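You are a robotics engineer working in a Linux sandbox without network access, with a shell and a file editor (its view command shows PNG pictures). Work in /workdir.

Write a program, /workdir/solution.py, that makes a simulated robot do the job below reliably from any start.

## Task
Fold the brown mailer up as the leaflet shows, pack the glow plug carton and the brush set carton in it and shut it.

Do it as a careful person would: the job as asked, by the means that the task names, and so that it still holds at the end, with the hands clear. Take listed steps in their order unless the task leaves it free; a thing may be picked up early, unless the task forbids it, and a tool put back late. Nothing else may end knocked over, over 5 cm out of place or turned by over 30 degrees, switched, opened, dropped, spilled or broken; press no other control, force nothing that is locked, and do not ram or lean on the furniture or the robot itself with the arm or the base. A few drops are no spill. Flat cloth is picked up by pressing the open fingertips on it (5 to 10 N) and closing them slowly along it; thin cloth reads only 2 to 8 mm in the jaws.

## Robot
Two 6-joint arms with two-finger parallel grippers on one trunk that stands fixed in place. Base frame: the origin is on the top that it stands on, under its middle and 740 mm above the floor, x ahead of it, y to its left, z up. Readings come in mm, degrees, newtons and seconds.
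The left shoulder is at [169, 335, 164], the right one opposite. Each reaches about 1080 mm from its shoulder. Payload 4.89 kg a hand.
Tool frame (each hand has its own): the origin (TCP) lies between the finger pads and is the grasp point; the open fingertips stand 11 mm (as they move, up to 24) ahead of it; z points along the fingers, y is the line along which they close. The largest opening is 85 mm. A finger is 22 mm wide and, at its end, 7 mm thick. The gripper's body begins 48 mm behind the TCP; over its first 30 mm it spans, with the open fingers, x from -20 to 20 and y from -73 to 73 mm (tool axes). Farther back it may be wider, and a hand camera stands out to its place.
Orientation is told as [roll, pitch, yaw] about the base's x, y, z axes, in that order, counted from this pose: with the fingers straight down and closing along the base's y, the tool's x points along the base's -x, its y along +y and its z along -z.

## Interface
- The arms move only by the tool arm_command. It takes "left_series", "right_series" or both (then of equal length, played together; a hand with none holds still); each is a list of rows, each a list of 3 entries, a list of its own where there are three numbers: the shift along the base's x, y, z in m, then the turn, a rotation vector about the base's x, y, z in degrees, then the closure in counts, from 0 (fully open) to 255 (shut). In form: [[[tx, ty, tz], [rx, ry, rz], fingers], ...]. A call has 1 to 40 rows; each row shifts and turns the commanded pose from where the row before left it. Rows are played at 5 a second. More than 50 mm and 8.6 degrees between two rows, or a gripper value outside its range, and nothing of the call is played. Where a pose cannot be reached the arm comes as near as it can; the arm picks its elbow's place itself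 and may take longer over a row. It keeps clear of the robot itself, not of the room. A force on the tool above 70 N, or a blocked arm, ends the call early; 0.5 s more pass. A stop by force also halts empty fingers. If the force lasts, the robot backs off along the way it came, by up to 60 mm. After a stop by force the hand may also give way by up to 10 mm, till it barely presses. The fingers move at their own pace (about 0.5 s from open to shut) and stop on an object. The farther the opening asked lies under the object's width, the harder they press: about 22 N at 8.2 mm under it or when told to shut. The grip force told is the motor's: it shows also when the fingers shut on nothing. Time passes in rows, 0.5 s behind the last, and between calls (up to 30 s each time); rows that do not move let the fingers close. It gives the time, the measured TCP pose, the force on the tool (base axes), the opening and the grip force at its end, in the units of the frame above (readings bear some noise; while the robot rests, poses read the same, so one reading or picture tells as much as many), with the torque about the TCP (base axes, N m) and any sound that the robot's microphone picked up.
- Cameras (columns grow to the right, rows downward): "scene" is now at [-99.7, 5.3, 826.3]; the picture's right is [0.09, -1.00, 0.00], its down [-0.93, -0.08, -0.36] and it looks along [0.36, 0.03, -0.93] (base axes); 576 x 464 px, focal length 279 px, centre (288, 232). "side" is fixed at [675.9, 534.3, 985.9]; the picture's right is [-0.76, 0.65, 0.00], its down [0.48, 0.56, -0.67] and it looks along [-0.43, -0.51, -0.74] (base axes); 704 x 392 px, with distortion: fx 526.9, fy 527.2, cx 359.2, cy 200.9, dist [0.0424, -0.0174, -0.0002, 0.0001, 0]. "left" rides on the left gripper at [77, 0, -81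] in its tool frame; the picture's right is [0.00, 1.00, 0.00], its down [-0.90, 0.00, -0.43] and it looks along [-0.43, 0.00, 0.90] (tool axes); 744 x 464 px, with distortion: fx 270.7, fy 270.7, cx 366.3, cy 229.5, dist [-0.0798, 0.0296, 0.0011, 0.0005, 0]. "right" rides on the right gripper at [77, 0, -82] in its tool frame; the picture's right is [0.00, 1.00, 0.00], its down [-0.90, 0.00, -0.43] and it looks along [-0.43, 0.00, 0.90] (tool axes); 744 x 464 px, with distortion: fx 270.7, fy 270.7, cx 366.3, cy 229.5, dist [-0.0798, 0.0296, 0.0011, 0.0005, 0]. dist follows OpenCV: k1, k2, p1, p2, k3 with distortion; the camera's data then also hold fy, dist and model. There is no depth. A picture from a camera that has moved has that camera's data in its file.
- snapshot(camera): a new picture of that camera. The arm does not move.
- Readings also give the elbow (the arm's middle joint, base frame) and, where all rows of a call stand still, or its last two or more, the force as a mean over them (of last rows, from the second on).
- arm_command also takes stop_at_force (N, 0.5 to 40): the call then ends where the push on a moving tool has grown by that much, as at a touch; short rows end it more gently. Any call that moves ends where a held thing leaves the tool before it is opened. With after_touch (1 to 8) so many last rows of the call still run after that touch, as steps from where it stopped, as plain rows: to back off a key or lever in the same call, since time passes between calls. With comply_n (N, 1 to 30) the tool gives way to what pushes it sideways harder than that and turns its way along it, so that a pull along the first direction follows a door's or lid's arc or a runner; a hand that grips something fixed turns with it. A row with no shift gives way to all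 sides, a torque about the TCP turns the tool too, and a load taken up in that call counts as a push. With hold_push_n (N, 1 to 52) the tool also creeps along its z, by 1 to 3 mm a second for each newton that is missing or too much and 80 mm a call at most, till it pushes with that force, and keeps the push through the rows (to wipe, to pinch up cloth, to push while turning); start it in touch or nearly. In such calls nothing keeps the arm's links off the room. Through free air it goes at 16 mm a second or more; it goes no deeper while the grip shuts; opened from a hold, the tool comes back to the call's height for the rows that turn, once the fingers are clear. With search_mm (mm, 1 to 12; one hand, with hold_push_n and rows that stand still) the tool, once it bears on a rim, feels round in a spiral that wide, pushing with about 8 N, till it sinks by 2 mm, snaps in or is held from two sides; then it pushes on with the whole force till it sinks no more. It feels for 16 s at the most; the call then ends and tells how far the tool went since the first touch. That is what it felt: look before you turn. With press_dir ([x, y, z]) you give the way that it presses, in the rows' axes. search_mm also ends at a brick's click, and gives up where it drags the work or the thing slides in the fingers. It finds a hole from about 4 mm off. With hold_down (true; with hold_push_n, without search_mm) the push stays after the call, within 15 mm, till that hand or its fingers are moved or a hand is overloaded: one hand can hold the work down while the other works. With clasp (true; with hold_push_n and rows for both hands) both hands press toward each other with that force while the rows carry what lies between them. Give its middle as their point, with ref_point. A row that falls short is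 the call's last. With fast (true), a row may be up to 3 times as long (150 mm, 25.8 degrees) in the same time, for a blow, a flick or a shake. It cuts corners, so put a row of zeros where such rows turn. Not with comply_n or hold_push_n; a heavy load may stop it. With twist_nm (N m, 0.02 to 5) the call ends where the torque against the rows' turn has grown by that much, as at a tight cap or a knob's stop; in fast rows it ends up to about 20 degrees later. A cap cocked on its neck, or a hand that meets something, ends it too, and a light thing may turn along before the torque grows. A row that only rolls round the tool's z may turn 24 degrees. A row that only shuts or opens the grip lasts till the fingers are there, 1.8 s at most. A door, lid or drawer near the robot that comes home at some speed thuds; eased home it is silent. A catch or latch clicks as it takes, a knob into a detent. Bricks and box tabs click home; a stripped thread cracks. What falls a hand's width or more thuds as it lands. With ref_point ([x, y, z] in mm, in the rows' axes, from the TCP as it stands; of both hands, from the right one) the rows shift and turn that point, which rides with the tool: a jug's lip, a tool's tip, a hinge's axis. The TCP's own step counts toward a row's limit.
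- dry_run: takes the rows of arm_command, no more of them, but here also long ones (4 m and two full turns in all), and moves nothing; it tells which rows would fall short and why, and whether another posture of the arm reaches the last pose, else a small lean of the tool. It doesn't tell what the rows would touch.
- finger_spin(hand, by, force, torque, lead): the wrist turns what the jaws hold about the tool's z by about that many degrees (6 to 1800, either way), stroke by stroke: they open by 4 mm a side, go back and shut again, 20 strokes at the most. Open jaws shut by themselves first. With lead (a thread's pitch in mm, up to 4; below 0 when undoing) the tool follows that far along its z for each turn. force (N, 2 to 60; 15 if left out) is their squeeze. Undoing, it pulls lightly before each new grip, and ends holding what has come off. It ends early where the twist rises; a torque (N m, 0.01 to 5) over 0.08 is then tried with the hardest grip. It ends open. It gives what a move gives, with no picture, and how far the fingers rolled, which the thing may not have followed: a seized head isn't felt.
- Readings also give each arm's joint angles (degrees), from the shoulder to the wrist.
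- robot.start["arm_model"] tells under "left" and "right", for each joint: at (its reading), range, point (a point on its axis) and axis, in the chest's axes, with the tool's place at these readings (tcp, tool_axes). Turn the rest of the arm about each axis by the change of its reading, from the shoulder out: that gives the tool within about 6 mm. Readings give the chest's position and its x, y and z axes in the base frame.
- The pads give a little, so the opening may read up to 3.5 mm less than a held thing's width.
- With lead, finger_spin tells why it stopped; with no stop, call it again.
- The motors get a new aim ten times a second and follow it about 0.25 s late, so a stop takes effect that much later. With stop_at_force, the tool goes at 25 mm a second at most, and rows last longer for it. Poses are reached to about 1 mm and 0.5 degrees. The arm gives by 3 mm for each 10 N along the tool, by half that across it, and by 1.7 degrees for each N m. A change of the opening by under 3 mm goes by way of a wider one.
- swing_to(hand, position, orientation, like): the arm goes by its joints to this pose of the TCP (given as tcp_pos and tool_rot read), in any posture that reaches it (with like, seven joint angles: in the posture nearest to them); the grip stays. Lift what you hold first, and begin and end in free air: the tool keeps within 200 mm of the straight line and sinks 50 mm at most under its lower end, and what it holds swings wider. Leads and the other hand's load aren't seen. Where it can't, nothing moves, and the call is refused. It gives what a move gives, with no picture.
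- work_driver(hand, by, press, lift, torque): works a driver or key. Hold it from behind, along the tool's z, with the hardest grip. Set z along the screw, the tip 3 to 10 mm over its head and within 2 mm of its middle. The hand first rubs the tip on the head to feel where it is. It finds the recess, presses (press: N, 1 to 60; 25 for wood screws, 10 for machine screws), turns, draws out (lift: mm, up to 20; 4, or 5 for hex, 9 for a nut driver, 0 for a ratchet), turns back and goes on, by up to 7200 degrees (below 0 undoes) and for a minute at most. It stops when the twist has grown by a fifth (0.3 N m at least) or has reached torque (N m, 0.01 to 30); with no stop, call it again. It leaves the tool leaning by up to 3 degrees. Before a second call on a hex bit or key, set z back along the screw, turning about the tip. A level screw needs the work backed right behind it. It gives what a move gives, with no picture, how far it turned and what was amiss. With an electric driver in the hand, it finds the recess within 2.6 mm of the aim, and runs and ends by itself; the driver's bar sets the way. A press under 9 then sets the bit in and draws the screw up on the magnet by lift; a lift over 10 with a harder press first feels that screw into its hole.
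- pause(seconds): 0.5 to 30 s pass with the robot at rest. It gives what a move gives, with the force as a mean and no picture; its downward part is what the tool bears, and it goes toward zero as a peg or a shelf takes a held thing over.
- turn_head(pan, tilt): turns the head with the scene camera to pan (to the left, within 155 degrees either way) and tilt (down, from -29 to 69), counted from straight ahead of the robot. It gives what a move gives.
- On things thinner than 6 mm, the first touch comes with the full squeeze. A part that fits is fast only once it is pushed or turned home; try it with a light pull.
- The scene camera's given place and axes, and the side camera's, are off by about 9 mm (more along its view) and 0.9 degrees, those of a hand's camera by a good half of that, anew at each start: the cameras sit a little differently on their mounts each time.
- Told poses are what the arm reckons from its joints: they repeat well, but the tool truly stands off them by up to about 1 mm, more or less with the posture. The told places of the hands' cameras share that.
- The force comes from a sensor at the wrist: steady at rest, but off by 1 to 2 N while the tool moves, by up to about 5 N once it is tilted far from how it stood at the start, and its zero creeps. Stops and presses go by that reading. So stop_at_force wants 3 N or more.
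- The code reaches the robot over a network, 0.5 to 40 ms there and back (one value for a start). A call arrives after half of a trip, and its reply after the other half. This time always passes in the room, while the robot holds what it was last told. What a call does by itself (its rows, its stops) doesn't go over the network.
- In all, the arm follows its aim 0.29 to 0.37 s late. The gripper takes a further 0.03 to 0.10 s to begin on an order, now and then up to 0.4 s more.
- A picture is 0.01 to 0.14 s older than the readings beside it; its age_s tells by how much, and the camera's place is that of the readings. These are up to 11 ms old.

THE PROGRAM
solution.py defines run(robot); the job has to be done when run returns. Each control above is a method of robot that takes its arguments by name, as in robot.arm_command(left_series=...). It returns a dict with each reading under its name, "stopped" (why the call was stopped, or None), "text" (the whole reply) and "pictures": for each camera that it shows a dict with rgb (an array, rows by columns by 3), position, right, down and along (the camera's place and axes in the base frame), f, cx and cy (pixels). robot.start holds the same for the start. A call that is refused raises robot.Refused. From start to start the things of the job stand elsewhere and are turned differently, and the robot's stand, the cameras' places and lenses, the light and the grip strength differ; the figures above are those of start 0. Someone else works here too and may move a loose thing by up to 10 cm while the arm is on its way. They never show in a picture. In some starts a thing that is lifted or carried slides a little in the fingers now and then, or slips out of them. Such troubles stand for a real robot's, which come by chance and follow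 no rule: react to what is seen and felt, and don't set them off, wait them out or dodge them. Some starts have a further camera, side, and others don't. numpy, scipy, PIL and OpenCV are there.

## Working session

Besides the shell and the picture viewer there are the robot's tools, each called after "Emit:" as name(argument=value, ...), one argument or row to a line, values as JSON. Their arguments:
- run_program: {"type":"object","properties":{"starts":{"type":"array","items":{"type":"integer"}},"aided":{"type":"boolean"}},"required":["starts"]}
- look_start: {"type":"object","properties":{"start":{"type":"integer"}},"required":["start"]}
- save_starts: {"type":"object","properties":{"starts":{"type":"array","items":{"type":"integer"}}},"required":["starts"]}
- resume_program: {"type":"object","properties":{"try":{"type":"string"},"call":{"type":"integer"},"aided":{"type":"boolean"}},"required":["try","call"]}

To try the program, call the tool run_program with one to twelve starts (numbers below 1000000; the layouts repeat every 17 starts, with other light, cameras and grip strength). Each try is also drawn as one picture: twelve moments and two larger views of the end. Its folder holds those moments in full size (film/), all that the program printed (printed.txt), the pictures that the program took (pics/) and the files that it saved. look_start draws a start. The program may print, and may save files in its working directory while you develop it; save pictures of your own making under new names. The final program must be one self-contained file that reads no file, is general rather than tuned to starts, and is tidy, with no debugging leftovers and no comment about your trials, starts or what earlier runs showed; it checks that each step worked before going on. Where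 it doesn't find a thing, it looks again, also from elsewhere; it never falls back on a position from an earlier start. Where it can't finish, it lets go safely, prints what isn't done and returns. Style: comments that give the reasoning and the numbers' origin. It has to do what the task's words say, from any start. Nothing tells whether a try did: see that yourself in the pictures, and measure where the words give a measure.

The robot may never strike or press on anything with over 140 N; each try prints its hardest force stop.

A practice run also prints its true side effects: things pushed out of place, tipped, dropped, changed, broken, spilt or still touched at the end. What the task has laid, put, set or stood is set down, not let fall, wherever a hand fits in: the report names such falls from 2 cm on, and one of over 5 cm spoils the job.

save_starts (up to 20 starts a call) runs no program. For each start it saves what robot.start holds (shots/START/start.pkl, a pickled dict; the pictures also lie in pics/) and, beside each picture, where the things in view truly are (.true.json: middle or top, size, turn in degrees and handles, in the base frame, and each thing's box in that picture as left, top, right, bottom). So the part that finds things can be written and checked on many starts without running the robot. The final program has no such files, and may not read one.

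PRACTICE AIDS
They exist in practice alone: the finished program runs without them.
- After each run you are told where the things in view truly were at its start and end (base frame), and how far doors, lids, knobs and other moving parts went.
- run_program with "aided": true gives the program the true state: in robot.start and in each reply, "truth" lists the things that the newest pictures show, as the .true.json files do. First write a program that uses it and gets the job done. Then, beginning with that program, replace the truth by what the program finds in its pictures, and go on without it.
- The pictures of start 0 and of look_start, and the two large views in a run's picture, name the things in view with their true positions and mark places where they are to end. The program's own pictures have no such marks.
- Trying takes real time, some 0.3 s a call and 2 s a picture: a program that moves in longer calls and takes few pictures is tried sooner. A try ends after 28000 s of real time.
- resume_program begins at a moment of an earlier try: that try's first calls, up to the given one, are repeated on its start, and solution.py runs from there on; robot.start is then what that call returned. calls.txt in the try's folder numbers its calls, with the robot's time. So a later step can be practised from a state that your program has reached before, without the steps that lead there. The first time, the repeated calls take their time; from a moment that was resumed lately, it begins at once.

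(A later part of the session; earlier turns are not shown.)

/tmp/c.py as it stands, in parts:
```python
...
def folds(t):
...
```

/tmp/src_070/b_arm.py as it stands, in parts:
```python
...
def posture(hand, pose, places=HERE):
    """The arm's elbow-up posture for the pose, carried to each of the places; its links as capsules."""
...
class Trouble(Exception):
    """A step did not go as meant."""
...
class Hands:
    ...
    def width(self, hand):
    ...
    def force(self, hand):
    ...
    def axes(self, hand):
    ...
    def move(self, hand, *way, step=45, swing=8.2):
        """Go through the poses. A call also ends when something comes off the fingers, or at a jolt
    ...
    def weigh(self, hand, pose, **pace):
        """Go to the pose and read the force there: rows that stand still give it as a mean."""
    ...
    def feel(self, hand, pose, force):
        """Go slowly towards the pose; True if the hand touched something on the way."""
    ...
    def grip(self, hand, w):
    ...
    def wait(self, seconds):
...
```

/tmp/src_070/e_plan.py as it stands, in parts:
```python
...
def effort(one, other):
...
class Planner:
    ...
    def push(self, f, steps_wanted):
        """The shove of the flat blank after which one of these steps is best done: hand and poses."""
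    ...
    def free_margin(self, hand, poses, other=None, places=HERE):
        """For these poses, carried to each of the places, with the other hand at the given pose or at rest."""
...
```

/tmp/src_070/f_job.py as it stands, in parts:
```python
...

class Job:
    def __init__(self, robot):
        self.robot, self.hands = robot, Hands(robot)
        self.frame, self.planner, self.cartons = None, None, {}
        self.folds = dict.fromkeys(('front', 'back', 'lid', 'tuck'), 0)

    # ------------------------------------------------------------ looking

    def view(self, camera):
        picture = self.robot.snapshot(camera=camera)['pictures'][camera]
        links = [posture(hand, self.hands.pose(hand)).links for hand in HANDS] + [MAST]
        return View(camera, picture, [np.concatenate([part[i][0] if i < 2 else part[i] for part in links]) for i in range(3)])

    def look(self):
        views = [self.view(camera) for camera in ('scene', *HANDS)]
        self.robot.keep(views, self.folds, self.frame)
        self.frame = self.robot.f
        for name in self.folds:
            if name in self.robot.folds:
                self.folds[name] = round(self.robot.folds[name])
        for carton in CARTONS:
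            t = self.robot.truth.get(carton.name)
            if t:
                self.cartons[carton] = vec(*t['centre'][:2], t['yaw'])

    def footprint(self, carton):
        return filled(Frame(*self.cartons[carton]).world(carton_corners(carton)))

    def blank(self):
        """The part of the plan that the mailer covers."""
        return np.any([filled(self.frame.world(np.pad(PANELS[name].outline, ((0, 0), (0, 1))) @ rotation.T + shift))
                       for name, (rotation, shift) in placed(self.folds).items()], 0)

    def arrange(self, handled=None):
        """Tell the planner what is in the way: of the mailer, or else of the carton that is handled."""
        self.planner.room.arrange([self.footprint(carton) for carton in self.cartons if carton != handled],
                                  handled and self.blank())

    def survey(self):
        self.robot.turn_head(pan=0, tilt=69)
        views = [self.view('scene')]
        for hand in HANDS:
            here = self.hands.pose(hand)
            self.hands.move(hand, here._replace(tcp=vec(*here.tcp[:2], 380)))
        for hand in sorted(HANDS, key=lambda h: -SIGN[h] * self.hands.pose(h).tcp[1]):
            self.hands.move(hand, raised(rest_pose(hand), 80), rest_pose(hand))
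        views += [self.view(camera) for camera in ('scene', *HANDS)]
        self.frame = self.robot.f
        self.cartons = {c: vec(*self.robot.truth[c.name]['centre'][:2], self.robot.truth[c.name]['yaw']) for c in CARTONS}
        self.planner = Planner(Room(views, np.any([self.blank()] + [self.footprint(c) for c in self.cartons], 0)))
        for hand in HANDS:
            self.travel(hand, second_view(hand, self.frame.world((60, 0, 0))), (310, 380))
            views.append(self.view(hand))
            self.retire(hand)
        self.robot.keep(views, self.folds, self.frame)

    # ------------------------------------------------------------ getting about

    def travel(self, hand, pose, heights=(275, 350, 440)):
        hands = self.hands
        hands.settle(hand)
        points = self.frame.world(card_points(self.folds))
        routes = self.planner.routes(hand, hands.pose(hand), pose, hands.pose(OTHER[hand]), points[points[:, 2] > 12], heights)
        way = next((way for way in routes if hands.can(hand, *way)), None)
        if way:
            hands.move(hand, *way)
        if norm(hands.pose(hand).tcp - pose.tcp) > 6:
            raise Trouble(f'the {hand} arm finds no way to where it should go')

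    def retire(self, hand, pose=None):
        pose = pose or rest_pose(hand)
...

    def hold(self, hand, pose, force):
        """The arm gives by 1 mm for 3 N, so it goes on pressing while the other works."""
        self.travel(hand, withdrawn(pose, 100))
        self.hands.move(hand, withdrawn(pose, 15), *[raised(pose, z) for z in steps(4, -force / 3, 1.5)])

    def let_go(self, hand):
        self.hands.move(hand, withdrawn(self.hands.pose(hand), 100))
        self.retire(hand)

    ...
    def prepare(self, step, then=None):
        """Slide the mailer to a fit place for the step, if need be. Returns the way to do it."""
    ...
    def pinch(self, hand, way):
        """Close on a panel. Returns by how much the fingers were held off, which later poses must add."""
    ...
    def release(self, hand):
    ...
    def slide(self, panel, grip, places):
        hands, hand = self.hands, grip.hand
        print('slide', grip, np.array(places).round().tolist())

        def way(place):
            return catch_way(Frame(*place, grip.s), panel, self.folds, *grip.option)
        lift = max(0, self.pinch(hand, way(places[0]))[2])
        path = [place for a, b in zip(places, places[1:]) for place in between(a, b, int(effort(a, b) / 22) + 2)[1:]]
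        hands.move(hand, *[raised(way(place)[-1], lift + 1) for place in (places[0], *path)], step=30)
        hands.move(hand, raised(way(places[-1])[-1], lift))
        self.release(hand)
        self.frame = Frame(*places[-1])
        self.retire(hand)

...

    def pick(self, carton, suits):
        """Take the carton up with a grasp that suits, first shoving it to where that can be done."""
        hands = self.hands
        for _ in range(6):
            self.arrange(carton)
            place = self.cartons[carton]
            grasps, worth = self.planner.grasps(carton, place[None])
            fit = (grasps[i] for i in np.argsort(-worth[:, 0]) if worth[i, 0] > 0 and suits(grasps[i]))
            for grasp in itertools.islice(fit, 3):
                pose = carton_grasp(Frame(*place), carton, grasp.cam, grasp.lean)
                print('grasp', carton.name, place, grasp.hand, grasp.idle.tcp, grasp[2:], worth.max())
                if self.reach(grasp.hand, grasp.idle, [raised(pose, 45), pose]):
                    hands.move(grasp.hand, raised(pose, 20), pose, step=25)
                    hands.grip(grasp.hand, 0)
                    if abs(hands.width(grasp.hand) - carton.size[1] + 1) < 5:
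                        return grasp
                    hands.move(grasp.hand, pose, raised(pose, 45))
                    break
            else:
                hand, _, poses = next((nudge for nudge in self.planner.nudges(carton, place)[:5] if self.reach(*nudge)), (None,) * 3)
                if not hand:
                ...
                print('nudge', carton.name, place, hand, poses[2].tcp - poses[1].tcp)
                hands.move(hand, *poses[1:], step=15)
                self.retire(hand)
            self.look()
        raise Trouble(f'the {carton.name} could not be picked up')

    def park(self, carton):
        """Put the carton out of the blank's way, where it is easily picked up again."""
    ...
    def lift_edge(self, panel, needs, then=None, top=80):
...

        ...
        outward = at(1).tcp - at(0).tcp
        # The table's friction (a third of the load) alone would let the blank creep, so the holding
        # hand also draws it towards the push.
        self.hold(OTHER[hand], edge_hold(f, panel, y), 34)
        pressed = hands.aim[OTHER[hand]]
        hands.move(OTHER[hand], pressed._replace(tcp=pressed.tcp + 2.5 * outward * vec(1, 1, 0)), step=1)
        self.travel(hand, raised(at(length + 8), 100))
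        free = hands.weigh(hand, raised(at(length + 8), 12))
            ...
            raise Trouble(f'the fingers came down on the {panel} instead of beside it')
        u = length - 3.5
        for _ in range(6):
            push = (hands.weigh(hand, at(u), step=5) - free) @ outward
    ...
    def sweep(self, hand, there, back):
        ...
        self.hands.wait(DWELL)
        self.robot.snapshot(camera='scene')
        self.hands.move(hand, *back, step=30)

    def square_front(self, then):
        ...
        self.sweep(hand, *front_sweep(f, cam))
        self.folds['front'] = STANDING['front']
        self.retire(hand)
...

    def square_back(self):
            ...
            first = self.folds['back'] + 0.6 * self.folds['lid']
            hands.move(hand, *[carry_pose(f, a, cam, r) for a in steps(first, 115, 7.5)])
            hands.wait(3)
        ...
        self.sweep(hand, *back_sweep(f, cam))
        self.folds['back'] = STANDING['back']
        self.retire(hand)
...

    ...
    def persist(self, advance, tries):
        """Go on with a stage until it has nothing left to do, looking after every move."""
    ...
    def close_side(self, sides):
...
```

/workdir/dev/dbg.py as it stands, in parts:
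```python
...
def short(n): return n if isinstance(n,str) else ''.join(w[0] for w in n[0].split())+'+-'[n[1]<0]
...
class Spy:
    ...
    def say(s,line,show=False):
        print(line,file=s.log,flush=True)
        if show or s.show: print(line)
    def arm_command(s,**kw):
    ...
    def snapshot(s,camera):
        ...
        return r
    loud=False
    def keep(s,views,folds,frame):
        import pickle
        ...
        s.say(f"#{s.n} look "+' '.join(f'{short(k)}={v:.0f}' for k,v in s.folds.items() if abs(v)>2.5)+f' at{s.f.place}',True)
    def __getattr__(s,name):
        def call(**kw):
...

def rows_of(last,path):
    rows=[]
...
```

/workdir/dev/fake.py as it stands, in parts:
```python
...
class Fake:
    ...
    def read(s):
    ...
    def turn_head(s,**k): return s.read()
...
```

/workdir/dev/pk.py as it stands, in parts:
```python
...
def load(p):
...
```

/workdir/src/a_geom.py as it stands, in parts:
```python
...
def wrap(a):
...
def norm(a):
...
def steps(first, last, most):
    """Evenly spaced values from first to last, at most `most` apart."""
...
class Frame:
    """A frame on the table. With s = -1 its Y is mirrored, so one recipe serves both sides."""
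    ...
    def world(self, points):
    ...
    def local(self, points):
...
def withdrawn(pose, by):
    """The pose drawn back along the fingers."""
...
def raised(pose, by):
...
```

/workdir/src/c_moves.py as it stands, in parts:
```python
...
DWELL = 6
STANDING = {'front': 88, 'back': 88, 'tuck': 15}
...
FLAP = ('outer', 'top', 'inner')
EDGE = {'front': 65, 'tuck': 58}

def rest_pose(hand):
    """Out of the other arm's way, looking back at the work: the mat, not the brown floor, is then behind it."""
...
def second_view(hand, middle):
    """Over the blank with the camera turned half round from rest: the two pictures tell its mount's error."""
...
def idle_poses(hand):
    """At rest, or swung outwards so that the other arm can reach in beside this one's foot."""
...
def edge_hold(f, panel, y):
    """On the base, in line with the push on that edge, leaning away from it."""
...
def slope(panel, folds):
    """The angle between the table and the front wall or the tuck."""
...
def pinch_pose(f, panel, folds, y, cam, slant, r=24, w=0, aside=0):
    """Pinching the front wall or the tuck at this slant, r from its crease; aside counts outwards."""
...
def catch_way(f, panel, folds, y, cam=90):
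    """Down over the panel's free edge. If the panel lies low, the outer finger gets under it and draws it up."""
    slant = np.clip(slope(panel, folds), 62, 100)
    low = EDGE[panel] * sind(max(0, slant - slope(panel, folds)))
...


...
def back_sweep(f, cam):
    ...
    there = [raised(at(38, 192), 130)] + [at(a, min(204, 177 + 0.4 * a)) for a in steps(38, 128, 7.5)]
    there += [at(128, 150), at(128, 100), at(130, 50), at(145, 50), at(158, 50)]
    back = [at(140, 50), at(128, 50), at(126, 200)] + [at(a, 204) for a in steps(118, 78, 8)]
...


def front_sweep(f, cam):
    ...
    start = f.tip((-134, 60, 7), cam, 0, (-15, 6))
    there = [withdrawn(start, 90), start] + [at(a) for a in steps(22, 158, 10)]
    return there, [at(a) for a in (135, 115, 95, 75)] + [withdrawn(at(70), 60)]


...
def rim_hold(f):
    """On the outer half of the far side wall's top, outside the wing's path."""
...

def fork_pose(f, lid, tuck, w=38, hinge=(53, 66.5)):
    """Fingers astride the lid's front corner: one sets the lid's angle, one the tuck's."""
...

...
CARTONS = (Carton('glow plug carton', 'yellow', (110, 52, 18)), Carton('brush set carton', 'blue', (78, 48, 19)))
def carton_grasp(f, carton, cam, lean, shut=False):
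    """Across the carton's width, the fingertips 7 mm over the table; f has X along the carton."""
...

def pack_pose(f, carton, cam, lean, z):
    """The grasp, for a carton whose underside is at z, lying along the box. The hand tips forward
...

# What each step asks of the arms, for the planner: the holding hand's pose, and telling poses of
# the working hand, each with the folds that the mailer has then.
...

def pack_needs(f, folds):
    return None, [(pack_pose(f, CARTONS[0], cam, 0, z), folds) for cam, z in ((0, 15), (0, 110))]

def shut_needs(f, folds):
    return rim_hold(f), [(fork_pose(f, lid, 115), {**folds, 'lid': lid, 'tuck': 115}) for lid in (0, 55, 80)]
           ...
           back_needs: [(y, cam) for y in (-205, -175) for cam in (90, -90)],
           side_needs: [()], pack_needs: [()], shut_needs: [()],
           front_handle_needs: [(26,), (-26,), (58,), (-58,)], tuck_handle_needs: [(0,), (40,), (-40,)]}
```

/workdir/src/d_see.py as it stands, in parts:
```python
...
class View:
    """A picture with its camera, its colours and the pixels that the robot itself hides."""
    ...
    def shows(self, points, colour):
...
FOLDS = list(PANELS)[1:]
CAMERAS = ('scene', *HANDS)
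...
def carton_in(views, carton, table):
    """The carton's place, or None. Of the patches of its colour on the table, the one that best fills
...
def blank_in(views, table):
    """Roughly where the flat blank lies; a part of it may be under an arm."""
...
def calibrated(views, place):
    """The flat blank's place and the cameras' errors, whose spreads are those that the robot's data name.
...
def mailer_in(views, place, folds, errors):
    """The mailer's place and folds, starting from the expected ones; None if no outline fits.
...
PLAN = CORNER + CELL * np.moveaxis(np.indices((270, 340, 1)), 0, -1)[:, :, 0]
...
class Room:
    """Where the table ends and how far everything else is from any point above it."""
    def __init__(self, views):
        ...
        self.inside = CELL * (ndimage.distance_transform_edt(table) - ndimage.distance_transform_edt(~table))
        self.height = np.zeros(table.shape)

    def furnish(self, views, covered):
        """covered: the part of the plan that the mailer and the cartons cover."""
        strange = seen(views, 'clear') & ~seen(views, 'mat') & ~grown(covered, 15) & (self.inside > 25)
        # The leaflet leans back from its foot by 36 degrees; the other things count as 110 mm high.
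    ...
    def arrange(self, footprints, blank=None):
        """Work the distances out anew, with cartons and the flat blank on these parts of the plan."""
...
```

```bash
cd /workdir; python3 - <<'EOF'
s=open('src/f_job.py').read()
a=s.index("class Job:"); b=s.index("    def footprint(")
s=s[:a]+'''class Job:
    def __init__(self, robot):
        self.robot, self.hands = robot, Hands(robot)
        self.frame, self.planner, self.trying = None, None, None
        self.folds, self.errors = dict.fromkeys(FOLDS, 0), np.zeros(18)
        self.cartons, self.packed, self.locked = {}, [], set()

    # ------------------------------------------------------------ looking

    def view(self, camera):
        picture = self.robot.snapshot(camera=camera)['pictures'][camera]
        links = [posture(hand, self.hands.pose(hand)).links for hand in HANDS] + [MAST]
        links = [np.concatenate([part[i][0] if i < 2 else part[i] for part in links]) for i in range(3)]
        return View(camera, picture, links, self.errors.reshape(3, 6)[CAMERAS.index(camera)])

    def views_from_above(self):
        views = []
        for hand in HANDS:
            self.travel(hand, second_view(hand, self.frame.world((60, 0, 0))), (310, 380))
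            views.append(self.view(hand))
            self.retire(hand)
        return views

    def spot_cartons(self, views):
        """Note the places of the cartons that these pictures show; returns those cartons."""
        found = {carton: carton_in(views, carton, self.planner.room.inside > -15) for carton in CARTONS if carton not in self.packed}
        found = {carton: place for carton, place in found.items() if place is not None}
        self.cartons.update(found)
        return found

    def seek(self, carton):
        """Look for a carton with all cameras, swinging the arms aside in turn till it shows."""
        for poses in zip(*(idle_poses(hand) for hand in HANDS)):
            for hand, pose in zip(HANDS, poses):
                self.retire(hand, pose)
            found = self.spot_cartons([self.view(camera) for camera in CAMERAS])
            if carton in found:
                break
        for hand in HANDS:
            self.retire(hand)
        if carton not in found and carton not in self.spot_cartons(self.views_from_above()):
            raise Trouble(f'the {carton.name} was not found')

    def look(self):
        """With both hands at rest: find the mailer's place and folds anew."""
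        views = [self.view(camera) for camera in CAMERAS]
        found = mailer_in(views, self.frame.place, self.folds, self.errors)
        if not found:
            views += self.views_from_above()
            found = mailer_in(views, self.frame.place, self.folds, self.errors)
        self.robot.keep(views, self.folds, self.frame, found, mailer_in.stats)
        if not found:
            raise Trouble('the mailer cannot be made out')
        self.frame, self.folds = Frame(*found[0]), found[1]
        self.spot_cartons(views)

    def confirm(self, hand):
        """Just before this hand comes down on the mailer: make sure that it still lies where it did."""
        found = mailer_in([self.view('scene'), self.view(OTHER[hand])], self.frame.place, self.folds, self.errors)
        if found and effort(self.frame.place, found[0]) > 9:
            raise Trouble('the mailer has been moved')

'''+s[b:]
a=s.index("    def survey(self):"); b=s.index("    # ------------------------------------------------------------ getting about")
s=s[:a]+'''    def survey(self):
        """Find the table, the things on it and the cameras' errors."""
        hands = self.hands
        self.robot.turn_head(pan=0, tilt=69)
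        views = [self.view('scene')]
        for hand in HANDS:
            here = hands.pose(hand)
            hands.move(hand, here._replace(tcp=vec(*here.tcp[:2], 380)))
        for hand in sorted(HANDS, key=lambda hand: -SIGN[hand] * hands.pose(hand).tcp[1]):
            hands.move(hand, raised(rest_pose(hand), 50), rest_pose(hand))
        views += [self.view(camera) for camera in CAMERAS]
        room = Room(views)
        self.frame, self.planner = Frame(*blank_in(views, room.inside > 0)), Planner(room)
        self.spot_cartons(views)
        room.furnish(views, np.any([self.blank(), *map(self.footprint, self.cartons)], 0))
        views += self.views_from_above()
        place, self.errors = calibrated(views, self.frame.place)
        self.frame = Frame(*place)
        self.robot.keep(views, self.folds, self.frame, (place, self.folds), calibrated.n)
        self.spot_cartons(views)
        for carton in CARTONS:
            if carton not in self.cartons:
                self.seek(carton)
        room.furnish(views[:4], np.any([self.blank(), *map(self.footprint, self.cartons)], 0))

'''+s[b:]
a=s.index("    def hold(self"); b=s.index("    def let_go(")
s=s[:a]+'''    def hold(self, hand, pose, force, draw=0 * UP):
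        """Press the work down, drawing it sideways with the force `draw` only: the table's friction
        is a third of the load. The arm gives 1 mm for 3 N, so it goes on pressing while the other works."""
        hands = self.hands
        self.travel(hand, withdrawn(pose, 100))
        self.confirm(hand)
        free = hands.weigh(hand, withdrawn(pose, 15))
        hands.move(hand, *[raised(pose, z) for z in steps(4, -2, 1.5)])
        for share in (0.5, 0.8, 1, 1):
            surplus = hands.force(hand) - free - share * (force * UP - draw)
            hands.weigh(hand, hands.aim[hand]._replace(tcp=hands.aim[hand].tcp + np.clip(surplus / (4, 4, 3.2), -4, 4)), step=1.5)
        if (hands.force(hand) - free)[2] < force / 2:
            raise Trouble('the holding hand met nothing')

'''+s[b:]
s=s.replace('''        # The table's friction (a third of the load) alone would let the blank creep, so the holding
        # hand also draws it towards the push.
        self.hold(OTHER[hand], edge_hold(f, panel, y), 34)
        pressed = hands.aim[OTHER[hand]]
        hands.move(OTHER[hand], pressed._replace(tcp=pressed.tcp + 2.5 * outward * vec(1, 1, 0)), step=1)
''','''        self.hold(OTHER[hand], edge_hold(f, panel, y), 35, 5.5 * outward * vec(1, 1, 0))
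''').replace("u = length - 3.5\n        for _ in range(6):","u = length - 1.5\n        for _ in range(7):")
s=s.replace('''            self.robot.snapshot(camera='scene')
            hands.move(hand, *[carry''','''            hands.move(hand, *[carry''').replace('''            self.release(hand)
            self.robot.snapshot(camera='scene')
''','''            self.release(hand)
''')
s=s.replace("self.folds['front'] = STANDING['front']","self.folds.update({'front': STANDING['front'], ('front ear', 1): -22, ('front ear', -1): -22})")
s=s.replace("self.folds['back'] = STANDING['back']","self.folds.update({'back': STANDING['back'], ('back ear', 1): -20, ('back ear', -1): -20})")
# cartons: look again from the hover
s=s.replace('''                    hands.move(grasp.hand, raised(pose, 20), pose, step=25)
                    hands.grip(grasp.hand, 0)
                    if abs(hands.width(grasp.hand) - carton.size[1] + 1) < 5:
                        return grasp
                    hands.move(grasp.hand, pose, raised(pose, 45))
                    break
''','''                    if self.grasp(carton, grasp):
                        return grasp
                    break
''').replace('''                hands.move(hand, *poses[1:], step=15)
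                self.retire(hand)
            self.look()
''','''                hands.move(hand, *poses[1:], step=15)
            self.seek(carton)
''')
s=s.replace('''    def pick(self, carton, suits):''','''    def grasp(self, carton, grasp):
        """From just above the carton: look whether it is still there, go down and close on it."""
        hands, hand, before = self.hands, grasp.hand, self.cartons[carton]
        place = carton_in([self.view(hand)], carton, norm(PLAN - before * (1, 1, 0)) < 70)
        print('hover', before, place)
        if place is None:
            return False
        place[2] = before[2] + wrap(2 * (place[2] - before[2])) / 2
        if effort(before, place) > 40:
            return False
        pose = carton_grasp(Frame(*place), carton, grasp.cam, grasp.lean)
        hands.move(hand, raised(pose, 30))
        if not hands.feel(hand, pose, 8):
            hands.grip(hand, 0)
            if abs(hands.width(hand) - carton.size[1] + 1) < 5:
                return True
        hands.move(hand, hands.aim[hand]._replace(w=pose.w), raised(pose, 45))
        return False

    def pick(self, carton, suits):''')
s+='''
    # ------------------------------------------------------------ packing and shutting

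    def open_lid(self):
        hands = self.hands
        hand, f, (y,) = self.prepare(Step(open_needs, None), Step(shut_needs, {**self.folds, **OPEN}))
        self.hold(OTHER[hand], rim_hold(f), 22)
        self.pinch(hand, catch_way(f, 'tuck', self.folds, y))
        there, back = opening_way(f, self.folds, y)
        hands.move(hand, *there, step=15)
        hands.wait(DWELL)
        self.robot.snapshot(camera='scene')
        hands.move(hand, *back, step=15)
        self.release(hand)
        self.folds.update(OPEN)
        self.retire(hand)
        self.let_go(OTHER[hand])

    def pack(self, carton):
        hands, f = self.hands, self.frame

        def best_pose(hand):
            poses = [pack_pose(f, carton, cam) for cam in (90, -90)]
            return max((self.planner.free_margin(hand, [pose, raised(pose, 95)])[0], i, pose) for i, pose in enumerate(poses))[::2]
        grasp = self.pick(carton, lambda grasp: grasp.lean == 0 and best_pose(grasp.hand)[0] > 0)
        hand, pose = grasp.hand, best_pose(grasp.hand)[1]
        self.retire(OTHER[hand])
        floor = CARD + sum(other.size[2] for other in self.packed)
        over = raised(pose, 90)
        self.travel(hand, over._replace(tcp=over.tcp - 30 * f.axes[:, 0]), (110, 275))
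        hands.move(hand, over, raised(pose, 45), step=20)
        print('touch', hands.feel(hand, raised(pose, floor), 5))
        self.robot.snapshot(camera='scene')
        hands.grip(hand, carton.size[1] + 7)
        hands.move(hand, over._replace(w=carton.size[1] + 7), step=20)
        self.view(hand)
        self.packed.append(carton)
        del self.cartons[carton]
        self.retire(hand)
'''
open('src/f_job.py','w').write(s)

s=open('src/d_see.py').read()
s=s.replace('''        self.height = np.zeros(table.shape)

    def furnish(self, views, covered):
        """covered: the part of the plan that the mailer and the cartons cover."""
''','''        self.height = self.flat = self.free = None

    def furnish(self, views, covered):
        """covered: the part of the plan that the mailer and the cartons cover."""
        self.height = np.zeros(covered.shape)
''')
open('src/d_see.py','w').write(s)

s=open('src/c_moves.py').read()
s=s.replace("at(145, 50), at(158, 50)]","at(145, 50), at(170, 50)]").replace("steps(22, 158, 10)","steps(22, 161, 10)")
s=s.replace("np.clip(slope(panel, folds), 62, 100)","np.clip(slope(panel, folds), 62, 110)")
s=s.replace("EDGE = {","OPEN = {'lid': -25, 'tuck': 58}\nEDGE = {")
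s=s.replace('''def fork_pose(''','''def opening_way(f, folds, y):
    """Holding the tuck, pull the lid back and bend the tuck forward at once; then ease both."""
    def at(lid, tuck):
        return pinch_pose(f, 'tuck', {'back': 89, 'lid': lid}, y, 90, 89 + lid + tuck)
    return ([at(*a) for a in np.linspace((folds['lid'], folds['tuck']), (-62, 110), 9)],
            [at(*a) for a in np.linspace((-55, 100), (-27, 64), 4)])


def fork_pose(''')
a=s.index("def pack_pose("); b=s.index("# What each step asks")
s=s[:a]+'''def pack_pose(f, carton, cam):
    """Holding the carton along the box with its underside at the table's level."""
    return f.tip((0, 0, 7), cam, carton.size[1])._replace(w=0)


'''+s[b:]
a=s.index("def pack_needs("); b=s.index("def shut_needs(")
s=s[:a]+'''def open_needs(f, folds, y):
    there = opening_way(f, folds, y)[0]
    return rim_hold(f), [(there[0], folds), (there[-1], {**folds, 'lid': -62, 'tuck': 110})]


'''+s[b:]
s=s.replace("pack_needs: [()],","open_needs: [(25,)],")
open('src/c_moves.py','w').write(s)

s=open('dev/dbg.py').read()
a=s.index("    def keep("); b=s.index("    def __getattr__")
s=s[:a]+'''    def keep(s,views,folds,frame,found,stats):
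        import pickle
        cart={k:(*t['centre'],t['yaw']) for k,t in s.truth.items() if 'carton' in k and 'goal' not in k}
        pickle.dump(dict(views=[(v.name,v.picture,v.links) for v in views],errors=[v.error for v in views],folds=dict(s.folds),place=s.f.place,belief=(dict(folds),frame.place),cartons=cart,found=found),open(f'look{s.n:03d}.pkl','wb'))
        if not found: return s.say(f'#{s.n} LOST {stats}',True)
        p,fo=found
        if not s.truth: s.f=Frame(*p)
        s.say(f"#{s.n} look "+' '.join(f"{short(k)}={v:.0f}"+(f"/{s.folds[k]:.0f}" if abs(s.folds.get(k,v)-v)>3 else '') for k,v in fo.items() if abs(v)>6 or abs(s.folds.get(k,0))>6)+f' at{p.round()} err{s.f.local(p*(1,1,0))[:2]} {wrap(p[2]-s.f.angle):.1f}',s.chatty)
    chatty=False
'''+s[b:]
s=s.replace("def rows_of(","""def quiet(robot):
    import builtins
    globals()['print']=lambda *a,**k: builtins.print(*a,**k) if 'file' in k or robot.busy else robot.say(' '.join(map(str,a)),str(a[0]).startswith(('mishap','TROUBLE')))

def rows_of(""").replace("        if show or s.show: print(line)","        if show or s.show: __import__('builtins').print(line[:200])").replace("    loud=False","    loud=False; busy=False")
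s+='''
def save(j,robot,name):
    import pickle
    pickle.dump({k:v for k,v in j.__dict__.items() if k not in ('robot','hands')}|{'aim':j.hands.aim,'opening':j.hands.opening},open(f'state_{name}.pkl','wb')); robot.say(f'#{robot.n} saved {name}',True)
def restore(j,path):
    import pickle
    d=pickle.load(open(path,'rb')); j.hands.aim=d.pop('aim'); j.hands.opening=d.pop('opening'); j.__dict__.update(d)
'''
open('dev/dbg.py','w').write(s)
EOF
cat > solution.py <<'EOF'
import sys; sys.path.insert(0,'/workdir/dev')
from dbg import *
def run(robot):
    robot=Spy(robot); quiet(robot); j=Job(robot)
    try:
        j.survey()
        for c in CARTONS: j.park(c)
        j.arrange()
        j.persist(j.next_wall,8); save(j,robot,'walls')
        s=j.close_side((1,-1)); save(j,robot,'side1'); j.close_side((-s,)); save(j,robot,'side2')
        j.open_lid(); j.look(); save(j,robot,'open')
        for c in CARTONS: j.pack(c); j.look()
        save(j,robot,'packed')
    except Trouble as e: print('TROUBLE',e)
EOF
python3 -c "
import sys; sys.path.insert(0,'dev'); import dbg"
```

```text
(no output)
```

Emit:
run_program(
  starts=[4,12],
  aided=true,
)

```text
start 4: the program ran to its end; ended at 129 s after 71 calls; force stops 0; side effects: none; picture: runs/072_start4/film.png
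truly, at the start (base frame, mm): brown mailer middle [242.0, 14.0, 2.0], turned 114.0 degrees; glow plug carton middle [21.0, -252.0, 9.0], turned -81.0 degrees; brown mailer inside top [238.0, 13.0, 3.0], turned 114.0 degrees; brush set carton middle [99.0, 272.0, 10.0], turned 163.0 degrees
truly, at the end (base frame, mm): brown mailer middle [381.0, -365.0, 2.0], turned 126.0 degrees; glow plug carton middle [320.0, 588.0, 9.0], turned 60.0 degrees; brown mailer inside top [378.0, -367.0, 3.0], turned 126.0 degrees; brush set carton middle [320.0, -492.0, 13.0], turned -120.0 degrees; brown mailer front wall middle [451.0, -314.0, 2.0], turned to 0.0 degrees (shut 90.0, open 0.0); brown mailer right front ear middle [384.0, -225.0, 2.0], turned to 0.2 degrees (shut 90.0, open 0.0); brown mailer right outer wall middle [308.0, -265.0, 2.0], turned to 0.0 degrees (shut 90.0, open 0.0); brown mailer left front ear middle [515.0, -404.0, 2.0], turned to -0.0 degrees (shut 90.0, open 0.0); brown mailer back wall middle [311.0, -416.0, 2.0], turned to -0.0 degrees (shut 90.0, open 0.0); brown mailer left outer wall middle [454.0, -464.0, 2.0], turned to 0.3 degrees (shut 90.0, open 0.0); brown mailer right wall top middle [287.0, -236.0, 2.0], turned to 0.6 degrees (shut 90.0, open 0.0); brown mailer right back ear middle [247.0, -325.0, 2.0], turned to 0.3 degrees (shut 90.0, open 0.0); brown mailer right inner wall middle [266.0, -207.0, 2.0], turned to 0.1 degrees (shut 90.0, open 0.0); brown mailer left wall top middle [475.0, -493.0, 2.0], turned to 0.0 degrees (shut 90.0, open 0.0); brown mailer left back ear middle [378.0, -505.0, 2.0], turned to 0.2 degrees (shut 90.0, open 0.0); brown mailer left inner wall middle [496.0, -522.0, 2.0], turned to 0.0 degrees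 (shut 90.0, open 0.0)
truly, parts that move: brown mailer right front ear turns from 90 (shut) to 0 (open) degrees: -0 at the start, -0 to 0.2 on the way, 0.2 at the end; brown mailer right inner wall turns from 90 (shut) to 0 (open) degrees: 0 at the start, 0 to 0.1 on the way, 0.1 at the end; brown mailer right wall top turns from 90 (shut) to 0 (open) degrees: 0 at the start, 0 to 0.6 on the way, 0.6 at the end; brown mailer front wall turns from 90 (shut) to 0 (open) degrees: 0 at the start, 0 to 0 on the way, 0 at the end; brown mailer right outer wall turns from 90 (shut) to 0 (open) degrees: -0 at the start, -0 to -0 on the way, 0 at the end; brown mailer left inner wall turns from 90 (shut) to 0 (open) degrees: 0 at the start, 0 to 0 on the way, 0 at the end; brown mailer left wall top turns from 90 (shut) to 0 (open) degrees: 0 at the start, 0 to 0 on the way, 0 at the end; brown mailer left outer wall turns from 90 (shut) to 0 (open) degrees: -0 at the start, -0.1 to 0.3 on the way, 0.3 at the end
#71 LOST (36, np.float64(1.4660034218363855))
TROUBLE the mailer cannot be made out

start 12: the program ran to its end; ended at 492 s after 272 calls; force stops 4, the hardest at 70 N; side effects: none; picture: runs/072_start12/film.png
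truly, at the start (base frame, mm): brown mailer middle [168.0, 50.0, 2.0], turned -101.0 degrees; glow plug carton middle [295.0, 311.0, 9.0], turned -126.0 degrees; brown mailer inside top [172.0, 50.0, 3.0], turned -101.0 degrees; brush set carton middle [22.0, -226.0, 10.0], turned -38.0 degrees; leaflet middle [571.0, 148.0, 133.0], turned -87.0 degrees; pen pot middle [710.0, 500.0, 49.0], turned -90.0 degrees; brown mailer tuck flap middle [416.0, 2.0, 2.0], turned to -0.0 degrees (shut 90.0, open 0.0); brown mailer lid middle [337.0, 18.0, 2.0], turned to -0.0 degrees (shut 90.0, open 0.0); brown mailer right lid wing middle [317.0, -84.0, 2.0], turned to 0.0 degrees (shut 90.0, open 0.0); brown mailer left lid wing middle [356.0, 119.0, 2.0], turned to 0.0 degrees (shut 90.0, open 0.0); brown mailer left inner wall middle [206.0, 241.0, 2.0], turned to 0.0 degrees (shut 90.0, open 0.0); notebook middle [660.0, -320.0, 7.0], turned -102.0 degrees
truly, at the end (base frame, mm): brown mailer middle [166.0, 45.0, 2.0], turned -102.0 degrees; glow plug carton middle [360.0, -510.0, 9.0], turned 140.0 degrees; brown mailer inside top [170.0, 44.0, 3.0], turned -102.0 degrees; brush set carton middle [359.0, 510.0, 10.0], turned -140.0 degrees; leaflet middle [572.0, 148.0, 133.0], turned -87.0 degrees; brown mailer left lid wing middle [355.0, 111.0, 2.0], turned to 0.1 degrees (shut 90.0, open 0.0); brown mailer left inner wall middle [206.0, 236.0, 2.0], turned to 0.0 degrees (shut 90.0, open 0.0); brown mailer left back ear middle [272.0, 136.0, 2.0], turned to 0.1 degrees (shut 90.0, open 0.0); brown mailer left wall top middle [199.0, 201.0, 2.0], turned to -0.0 degrees (shut 90.0, open 0.0); notebook middle [660.0, -320.0, 7.0], turned -102.0 degrees; brown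 mailer right lid wing middle [312.0, -92.0, 2.0], turned to 0.4 degrees (shut 90.0, open 0.0); brown mailer left outer wall middle [191.0, 166.0, 2.0], turned to 0.0 degrees (shut 90.0, open 0.0); brown mailer tuck flap middle [409.0, -6.0, 17.0], turned to 31.6 degrees (shut 90.0, open 0.0); brown mailer right back ear middle [226.0, -81.0, 2.0], turned to 0.0 degrees (shut 90.0, open 0.0)
truly, parts that move: brown mailer tuck flap turns from 90 (shut) to 0 (open) degrees: -0 at the start, -0 to 63 on the way, 31.6 at the end; brown mailer lid turns from 90 (shut) to 0 (open) degrees: -0 at the start, -0.4 to 5.1 on the way, -0.3 at the end; brown mailer right lid wing turns from 90 (shut) to 0 (open) degrees: 0 at the start, 0 to 0.4 on the way, 0.4 at the end; brown mailer left lid wing turns from 90 (shut) to 0 (open) degrees: 0 at the start, 0 to 0.1 on the way, 0.1 at the end; brown mailer left inner wall turns from 90 (shut) to 0 (open) degrees: 0 at the start, 0 to 0 on the way, 0 at the end; brown mailer left back ear turns from 90 (shut) to 0 (open) degrees: 0 at the start, 0 to 0.1 on the way, 0.1 at the end; brown mailer left wall top turns from 90 (shut) to 0 (open) degrees: 0 at the start, 0 to 0 on the way, -0 at the end; brown mailer left outer wall turns from 90 (shut) to 0 (open) degrees: -0 at the start, -0 to 0.2 on the way, 0 at the end
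#102 187s l6 tip[-137.2   57.8    0.8] F[ 0.5 -1.7  1.7] w0.0 oF[-0.4 -1.2  4. ] el154 j7 55 stopped in row 6 (left hand): the force on the tool passed its limit at 70 N (the readings are from after t
mishap: the left arm was stopped: stopped in row 6 (left hand): the force on the tool passed its limit at 70 N (the readings are from after the stop); the commanded pose is now the measured one
#127 232s l5 tip[-132.8   57.5    0.7] F[-0.7 -0.2  1.2] w0.0 oF[ 0.1 -1.2  3.3] el154 j7 -126 stopped in row 3 (left hand): the force on the tool passed its limit at 70 N (the readings are from after
mishap: the left arm was stopped: stopped in row 3 (left hand): the force on the tool passed its limit at 70 N (the readings are from after the stop); the commanded pose is now the measured one
#152 278s l5 tip[-130.6   57.7    0.6] F[-0.5  0.2  1.6] w0.0 oF[-0.1 -1.1  4. ] el154 j7 54 stopped in row 4 (left hand): the force on the tool passed its limit at 70 N (the readings are from after t
mishap: the left arm was stopped: stopped in row 4 (left hand): the force on the tool passed its limit at 70 N (the readings are from after the stop); the commanded pose is now the measured one
#233 429s l12 tip[-118.9   60.4   30.3] F[-0.3 -0.4  0. ] w0.0 oF[-1.5 -1.5  4.6] el152 j7 56 stopped in row 9 (right hand): the force on the tool passed its limit at 70 N (the readings are from after
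TROUBLE too many attempts failed
```

```bash
cd /workdir; ls; wc -l src/*.py dev/*.py; cat solution.py; cat dev/dbg.py; cat dev/tail.sh
```

```text
dev
pics
runs
shots
solution.py
src
start0
   177 src/a_geom.py
   185 src/b_arm.py
   290 src/c_moves.py
   315 src/d_see.py
   281 src/e_plan.py
   473 src/f_job.py
    33 dev/chain.py
    23 dev/clr.py
    27 dev/colours.py
    65 dev/dbg.py
    12 dev/dry.py
    31 dev/fake.py
    20 dev/feas.py
    70 dev/geo.py
   231 dev/lib.py
   142 dev/lib_old.py
     8 dev/m.py
    11 dev/maps.py
    31 dev/off.py
    29 dev/pk.py
    67 dev/plan.py
    30 dev/plan_view.py
    43 dev/search.py
    13 dev/track.py
    20 dev/vis.py
  2627 total
import sys; sys.path.insert(0,'/workdir/dev')
from dbg import *
def run(robot):
    robot=Spy(robot); quiet(robot); j=Job(robot)
    try:
        j.survey()
        for c in CARTONS: j.park(c)
        j.arrange()
        j.persist(j.next_wall,8); save(j,robot,'walls')
        s=j.close_side((1,-1)); save(j,robot,'side1'); j.close_side((-s,)); save(j,robot,'side2')
        j.open_lid(); j.look(); save(j,robot,'open')
        for c in CARTONS: j.pack(c); j.look()
        save(j,robot,'packed')
    except Trouble as e: print('TROUBLE',e)
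"""development harness: loads src/*.py into one namespace and adds logging / truth"""
import glob,re,time
for _f in sorted(glob.glob('/workdir/src/*.py')): exec(compile(open(_f).read(),_f,'exec'))
np.set_printoptions(precision=1,suppress=True,linewidth=200)
TN={'front wall':'front','back wall':'back','lid':'lid','tuck flap':'tuck'}
for _n,_s in (('left',1),('right',-1)):
    for _a,_b in (('front ear','front ear'),('back ear','back ear'),('lid wing','wing'),('outer wall','outer'),('wall top','top'),('inner wall','inner')): TN[_n+' '+_a]=(_b,_s)
def short(n): return n if isinstance(n,str) else ''.join(w[0] for w in n[0].split())+'+-'[n[1]<0]
def extra(text): return ' | '.join(l for l in text.split('\n') if not l.startswith(('time','left_','right_','chest','head pan','left joint','right joint','truth','stops so')))[:170]
class Spy:
    def __init__(s,robot):
        s.robot=robot; s.start=robot.start; s.Refused=robot.Refused; s.n=0; s.log=open('log.txt','w'); s.truth={}; s.f=Frame(0,0,0); s.folds={}; s.take(robot.start); s.show=False; s.hands=None
    def take(s,r):
        s.new={}
        for t in r.get('truth',[]) or []:
            n=t['name'].replace('brown mailer ',''); s.truth[n]=t
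            if n in TN: s.folds[TN[n]]=s.new[TN[n]]=t['now']
            if n=='brown mailer': s.f=Frame(*t['centre'][:2],t['yaw']+90); s.new['pose']=t
    def say(s,line,show=False):
        print(line,file=s.log,flush=True)
        if show or s.show: __import__('builtins').print(line[:200])
    def arm_command(s,**kw):
        r=s.robot.arm_command(**kw); s.n+=1; ex=extra(r['text']).replace('; the commanded pose is now the measured one','')
        for h in HANDS:
            if h+'_series' in kw:
                H=Hands.__new__(Hands); H.reading=r; H.opening={h:0}; F=s.f.side(1)
                s.say(f"#{s.n} {r['time']:.0f}s {h[0]}{len(kw[h+'_series'])} tip{F.local(H.fingertips(h))} F{H.force(h)@F.axes} w{H.width(h)} oF{H.force(OTHER[h])@F.axes} el{r[h+'_joint angles'][3]:.0f} j7 {r[h+'_joint angles'][6]:.0f} {ex}",bool(ex) and 'left the tool' not in ex and 'as much as was asked' not in ex)
        return r
    def snapshot(s,camera):
        r=s.robot.snapshot(camera=camera); s.n+=1; s.take(r); t=s.new.pop('pose',None)
        s.say(f"#{s.n} {camera} "+' '.join(f'{short(k)}={v:.0f}' for k,v in s.new.items() if abs(v)>1.5)+(f" at{t['centre']} {t['yaw']+90:.0f} tilt{t['tilt']}" if t else ''),s.loud)
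        return r
    loud=False; busy=False
    def keep(s,views,folds,frame,found,stats):
        import pickle
        cart={k:(*t['centre'],t['yaw']) for k,t in s.truth.items() if 'carton' in k and 'goal' not in k}
        pickle.dump(dict(views=[(v.name,v.picture,v.links) for v in views],errors=[v.error for v in views],folds=dict(s.folds),place=s.f.place,belief=(dict(folds),frame.place),cartons=cart,found=found),open(f'look{s.n:03d}.pkl','wb'))
        if not found: return s.say(f'#{s.n} LOST {stats}',True)
        p,fo=found
        if not s.truth: s.f=Frame(*p)
        s.say(f"#{s.n} look "+' '.join(f"{short(k)}={v:.0f}"+(f"/{s.folds[k]:.0f}" if abs(s.folds.get(k,v)-v)>3 else '') for k,v in fo.items() if abs(v)>6 or abs(s.folds.get(k,0))>6)+f' at{p.round()} err{s.f.local(p*(1,1,0))[:2]} {wrap(p[2]-s.f.angle):.1f}',s.chatty)
    chatty=False
    def __getattr__(s,name):
        def call(**kw):
            r=getattr(s.robot,name)(**kw); s.n+=1; s.say(f"#{s.n} {name} "+(r["text"][-150:] if "would fall" in r["text"] else "ok") if name=="dry_run" else f"#{s.n} {name} {kw}"); return r
        return call

def quiet(robot):
    import builtins
    globals()['print']=lambda *a,**k: builtins.print(*a,**k) if 'file' in k or robot.busy else robot.say(' '.join(map(str,a)),str(a[0]).startswith(('mishap','TROUBLE')))

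def rows_of(last,path):
    rows=[]
    for pose in path:
        change = tool_axes(pose.cam, pose.lean) @ tool_axes(last.cam, last.lean).T
        rows.append([((pose.tcp - last.tcp) / 1000).tolist(), Rotation.from_matrix(change).as_rotvec(degrees=True).tolist(), int(round(255 * (1 - pose.w / 85.2)))])
        last=pose
    return rows

def save(j,robot,name):
    import pickle
    pickle.dump({k:v for k,v in j.__dict__.items() if k not in ('robot','hands')}|{'aim':j.hands.aim,'opening':j.hands.opening},open(f'state_{name}.pkl','wb')); robot.say(f'#{robot.n} saved {name}',True)
def restore(j,path):
    import pickle
    d=pickle.load(open(path,'rb')); j.hands.aim=d.pop('aim'); j.hands.opening=d.pop('opening'); j.__dict__.update(d)
#!/bin/bash
# usage: tail.sh run start lines
tail -n ${3:-20} /workdir/runs/$1_start$2/log.txt | cut -c1-220
```

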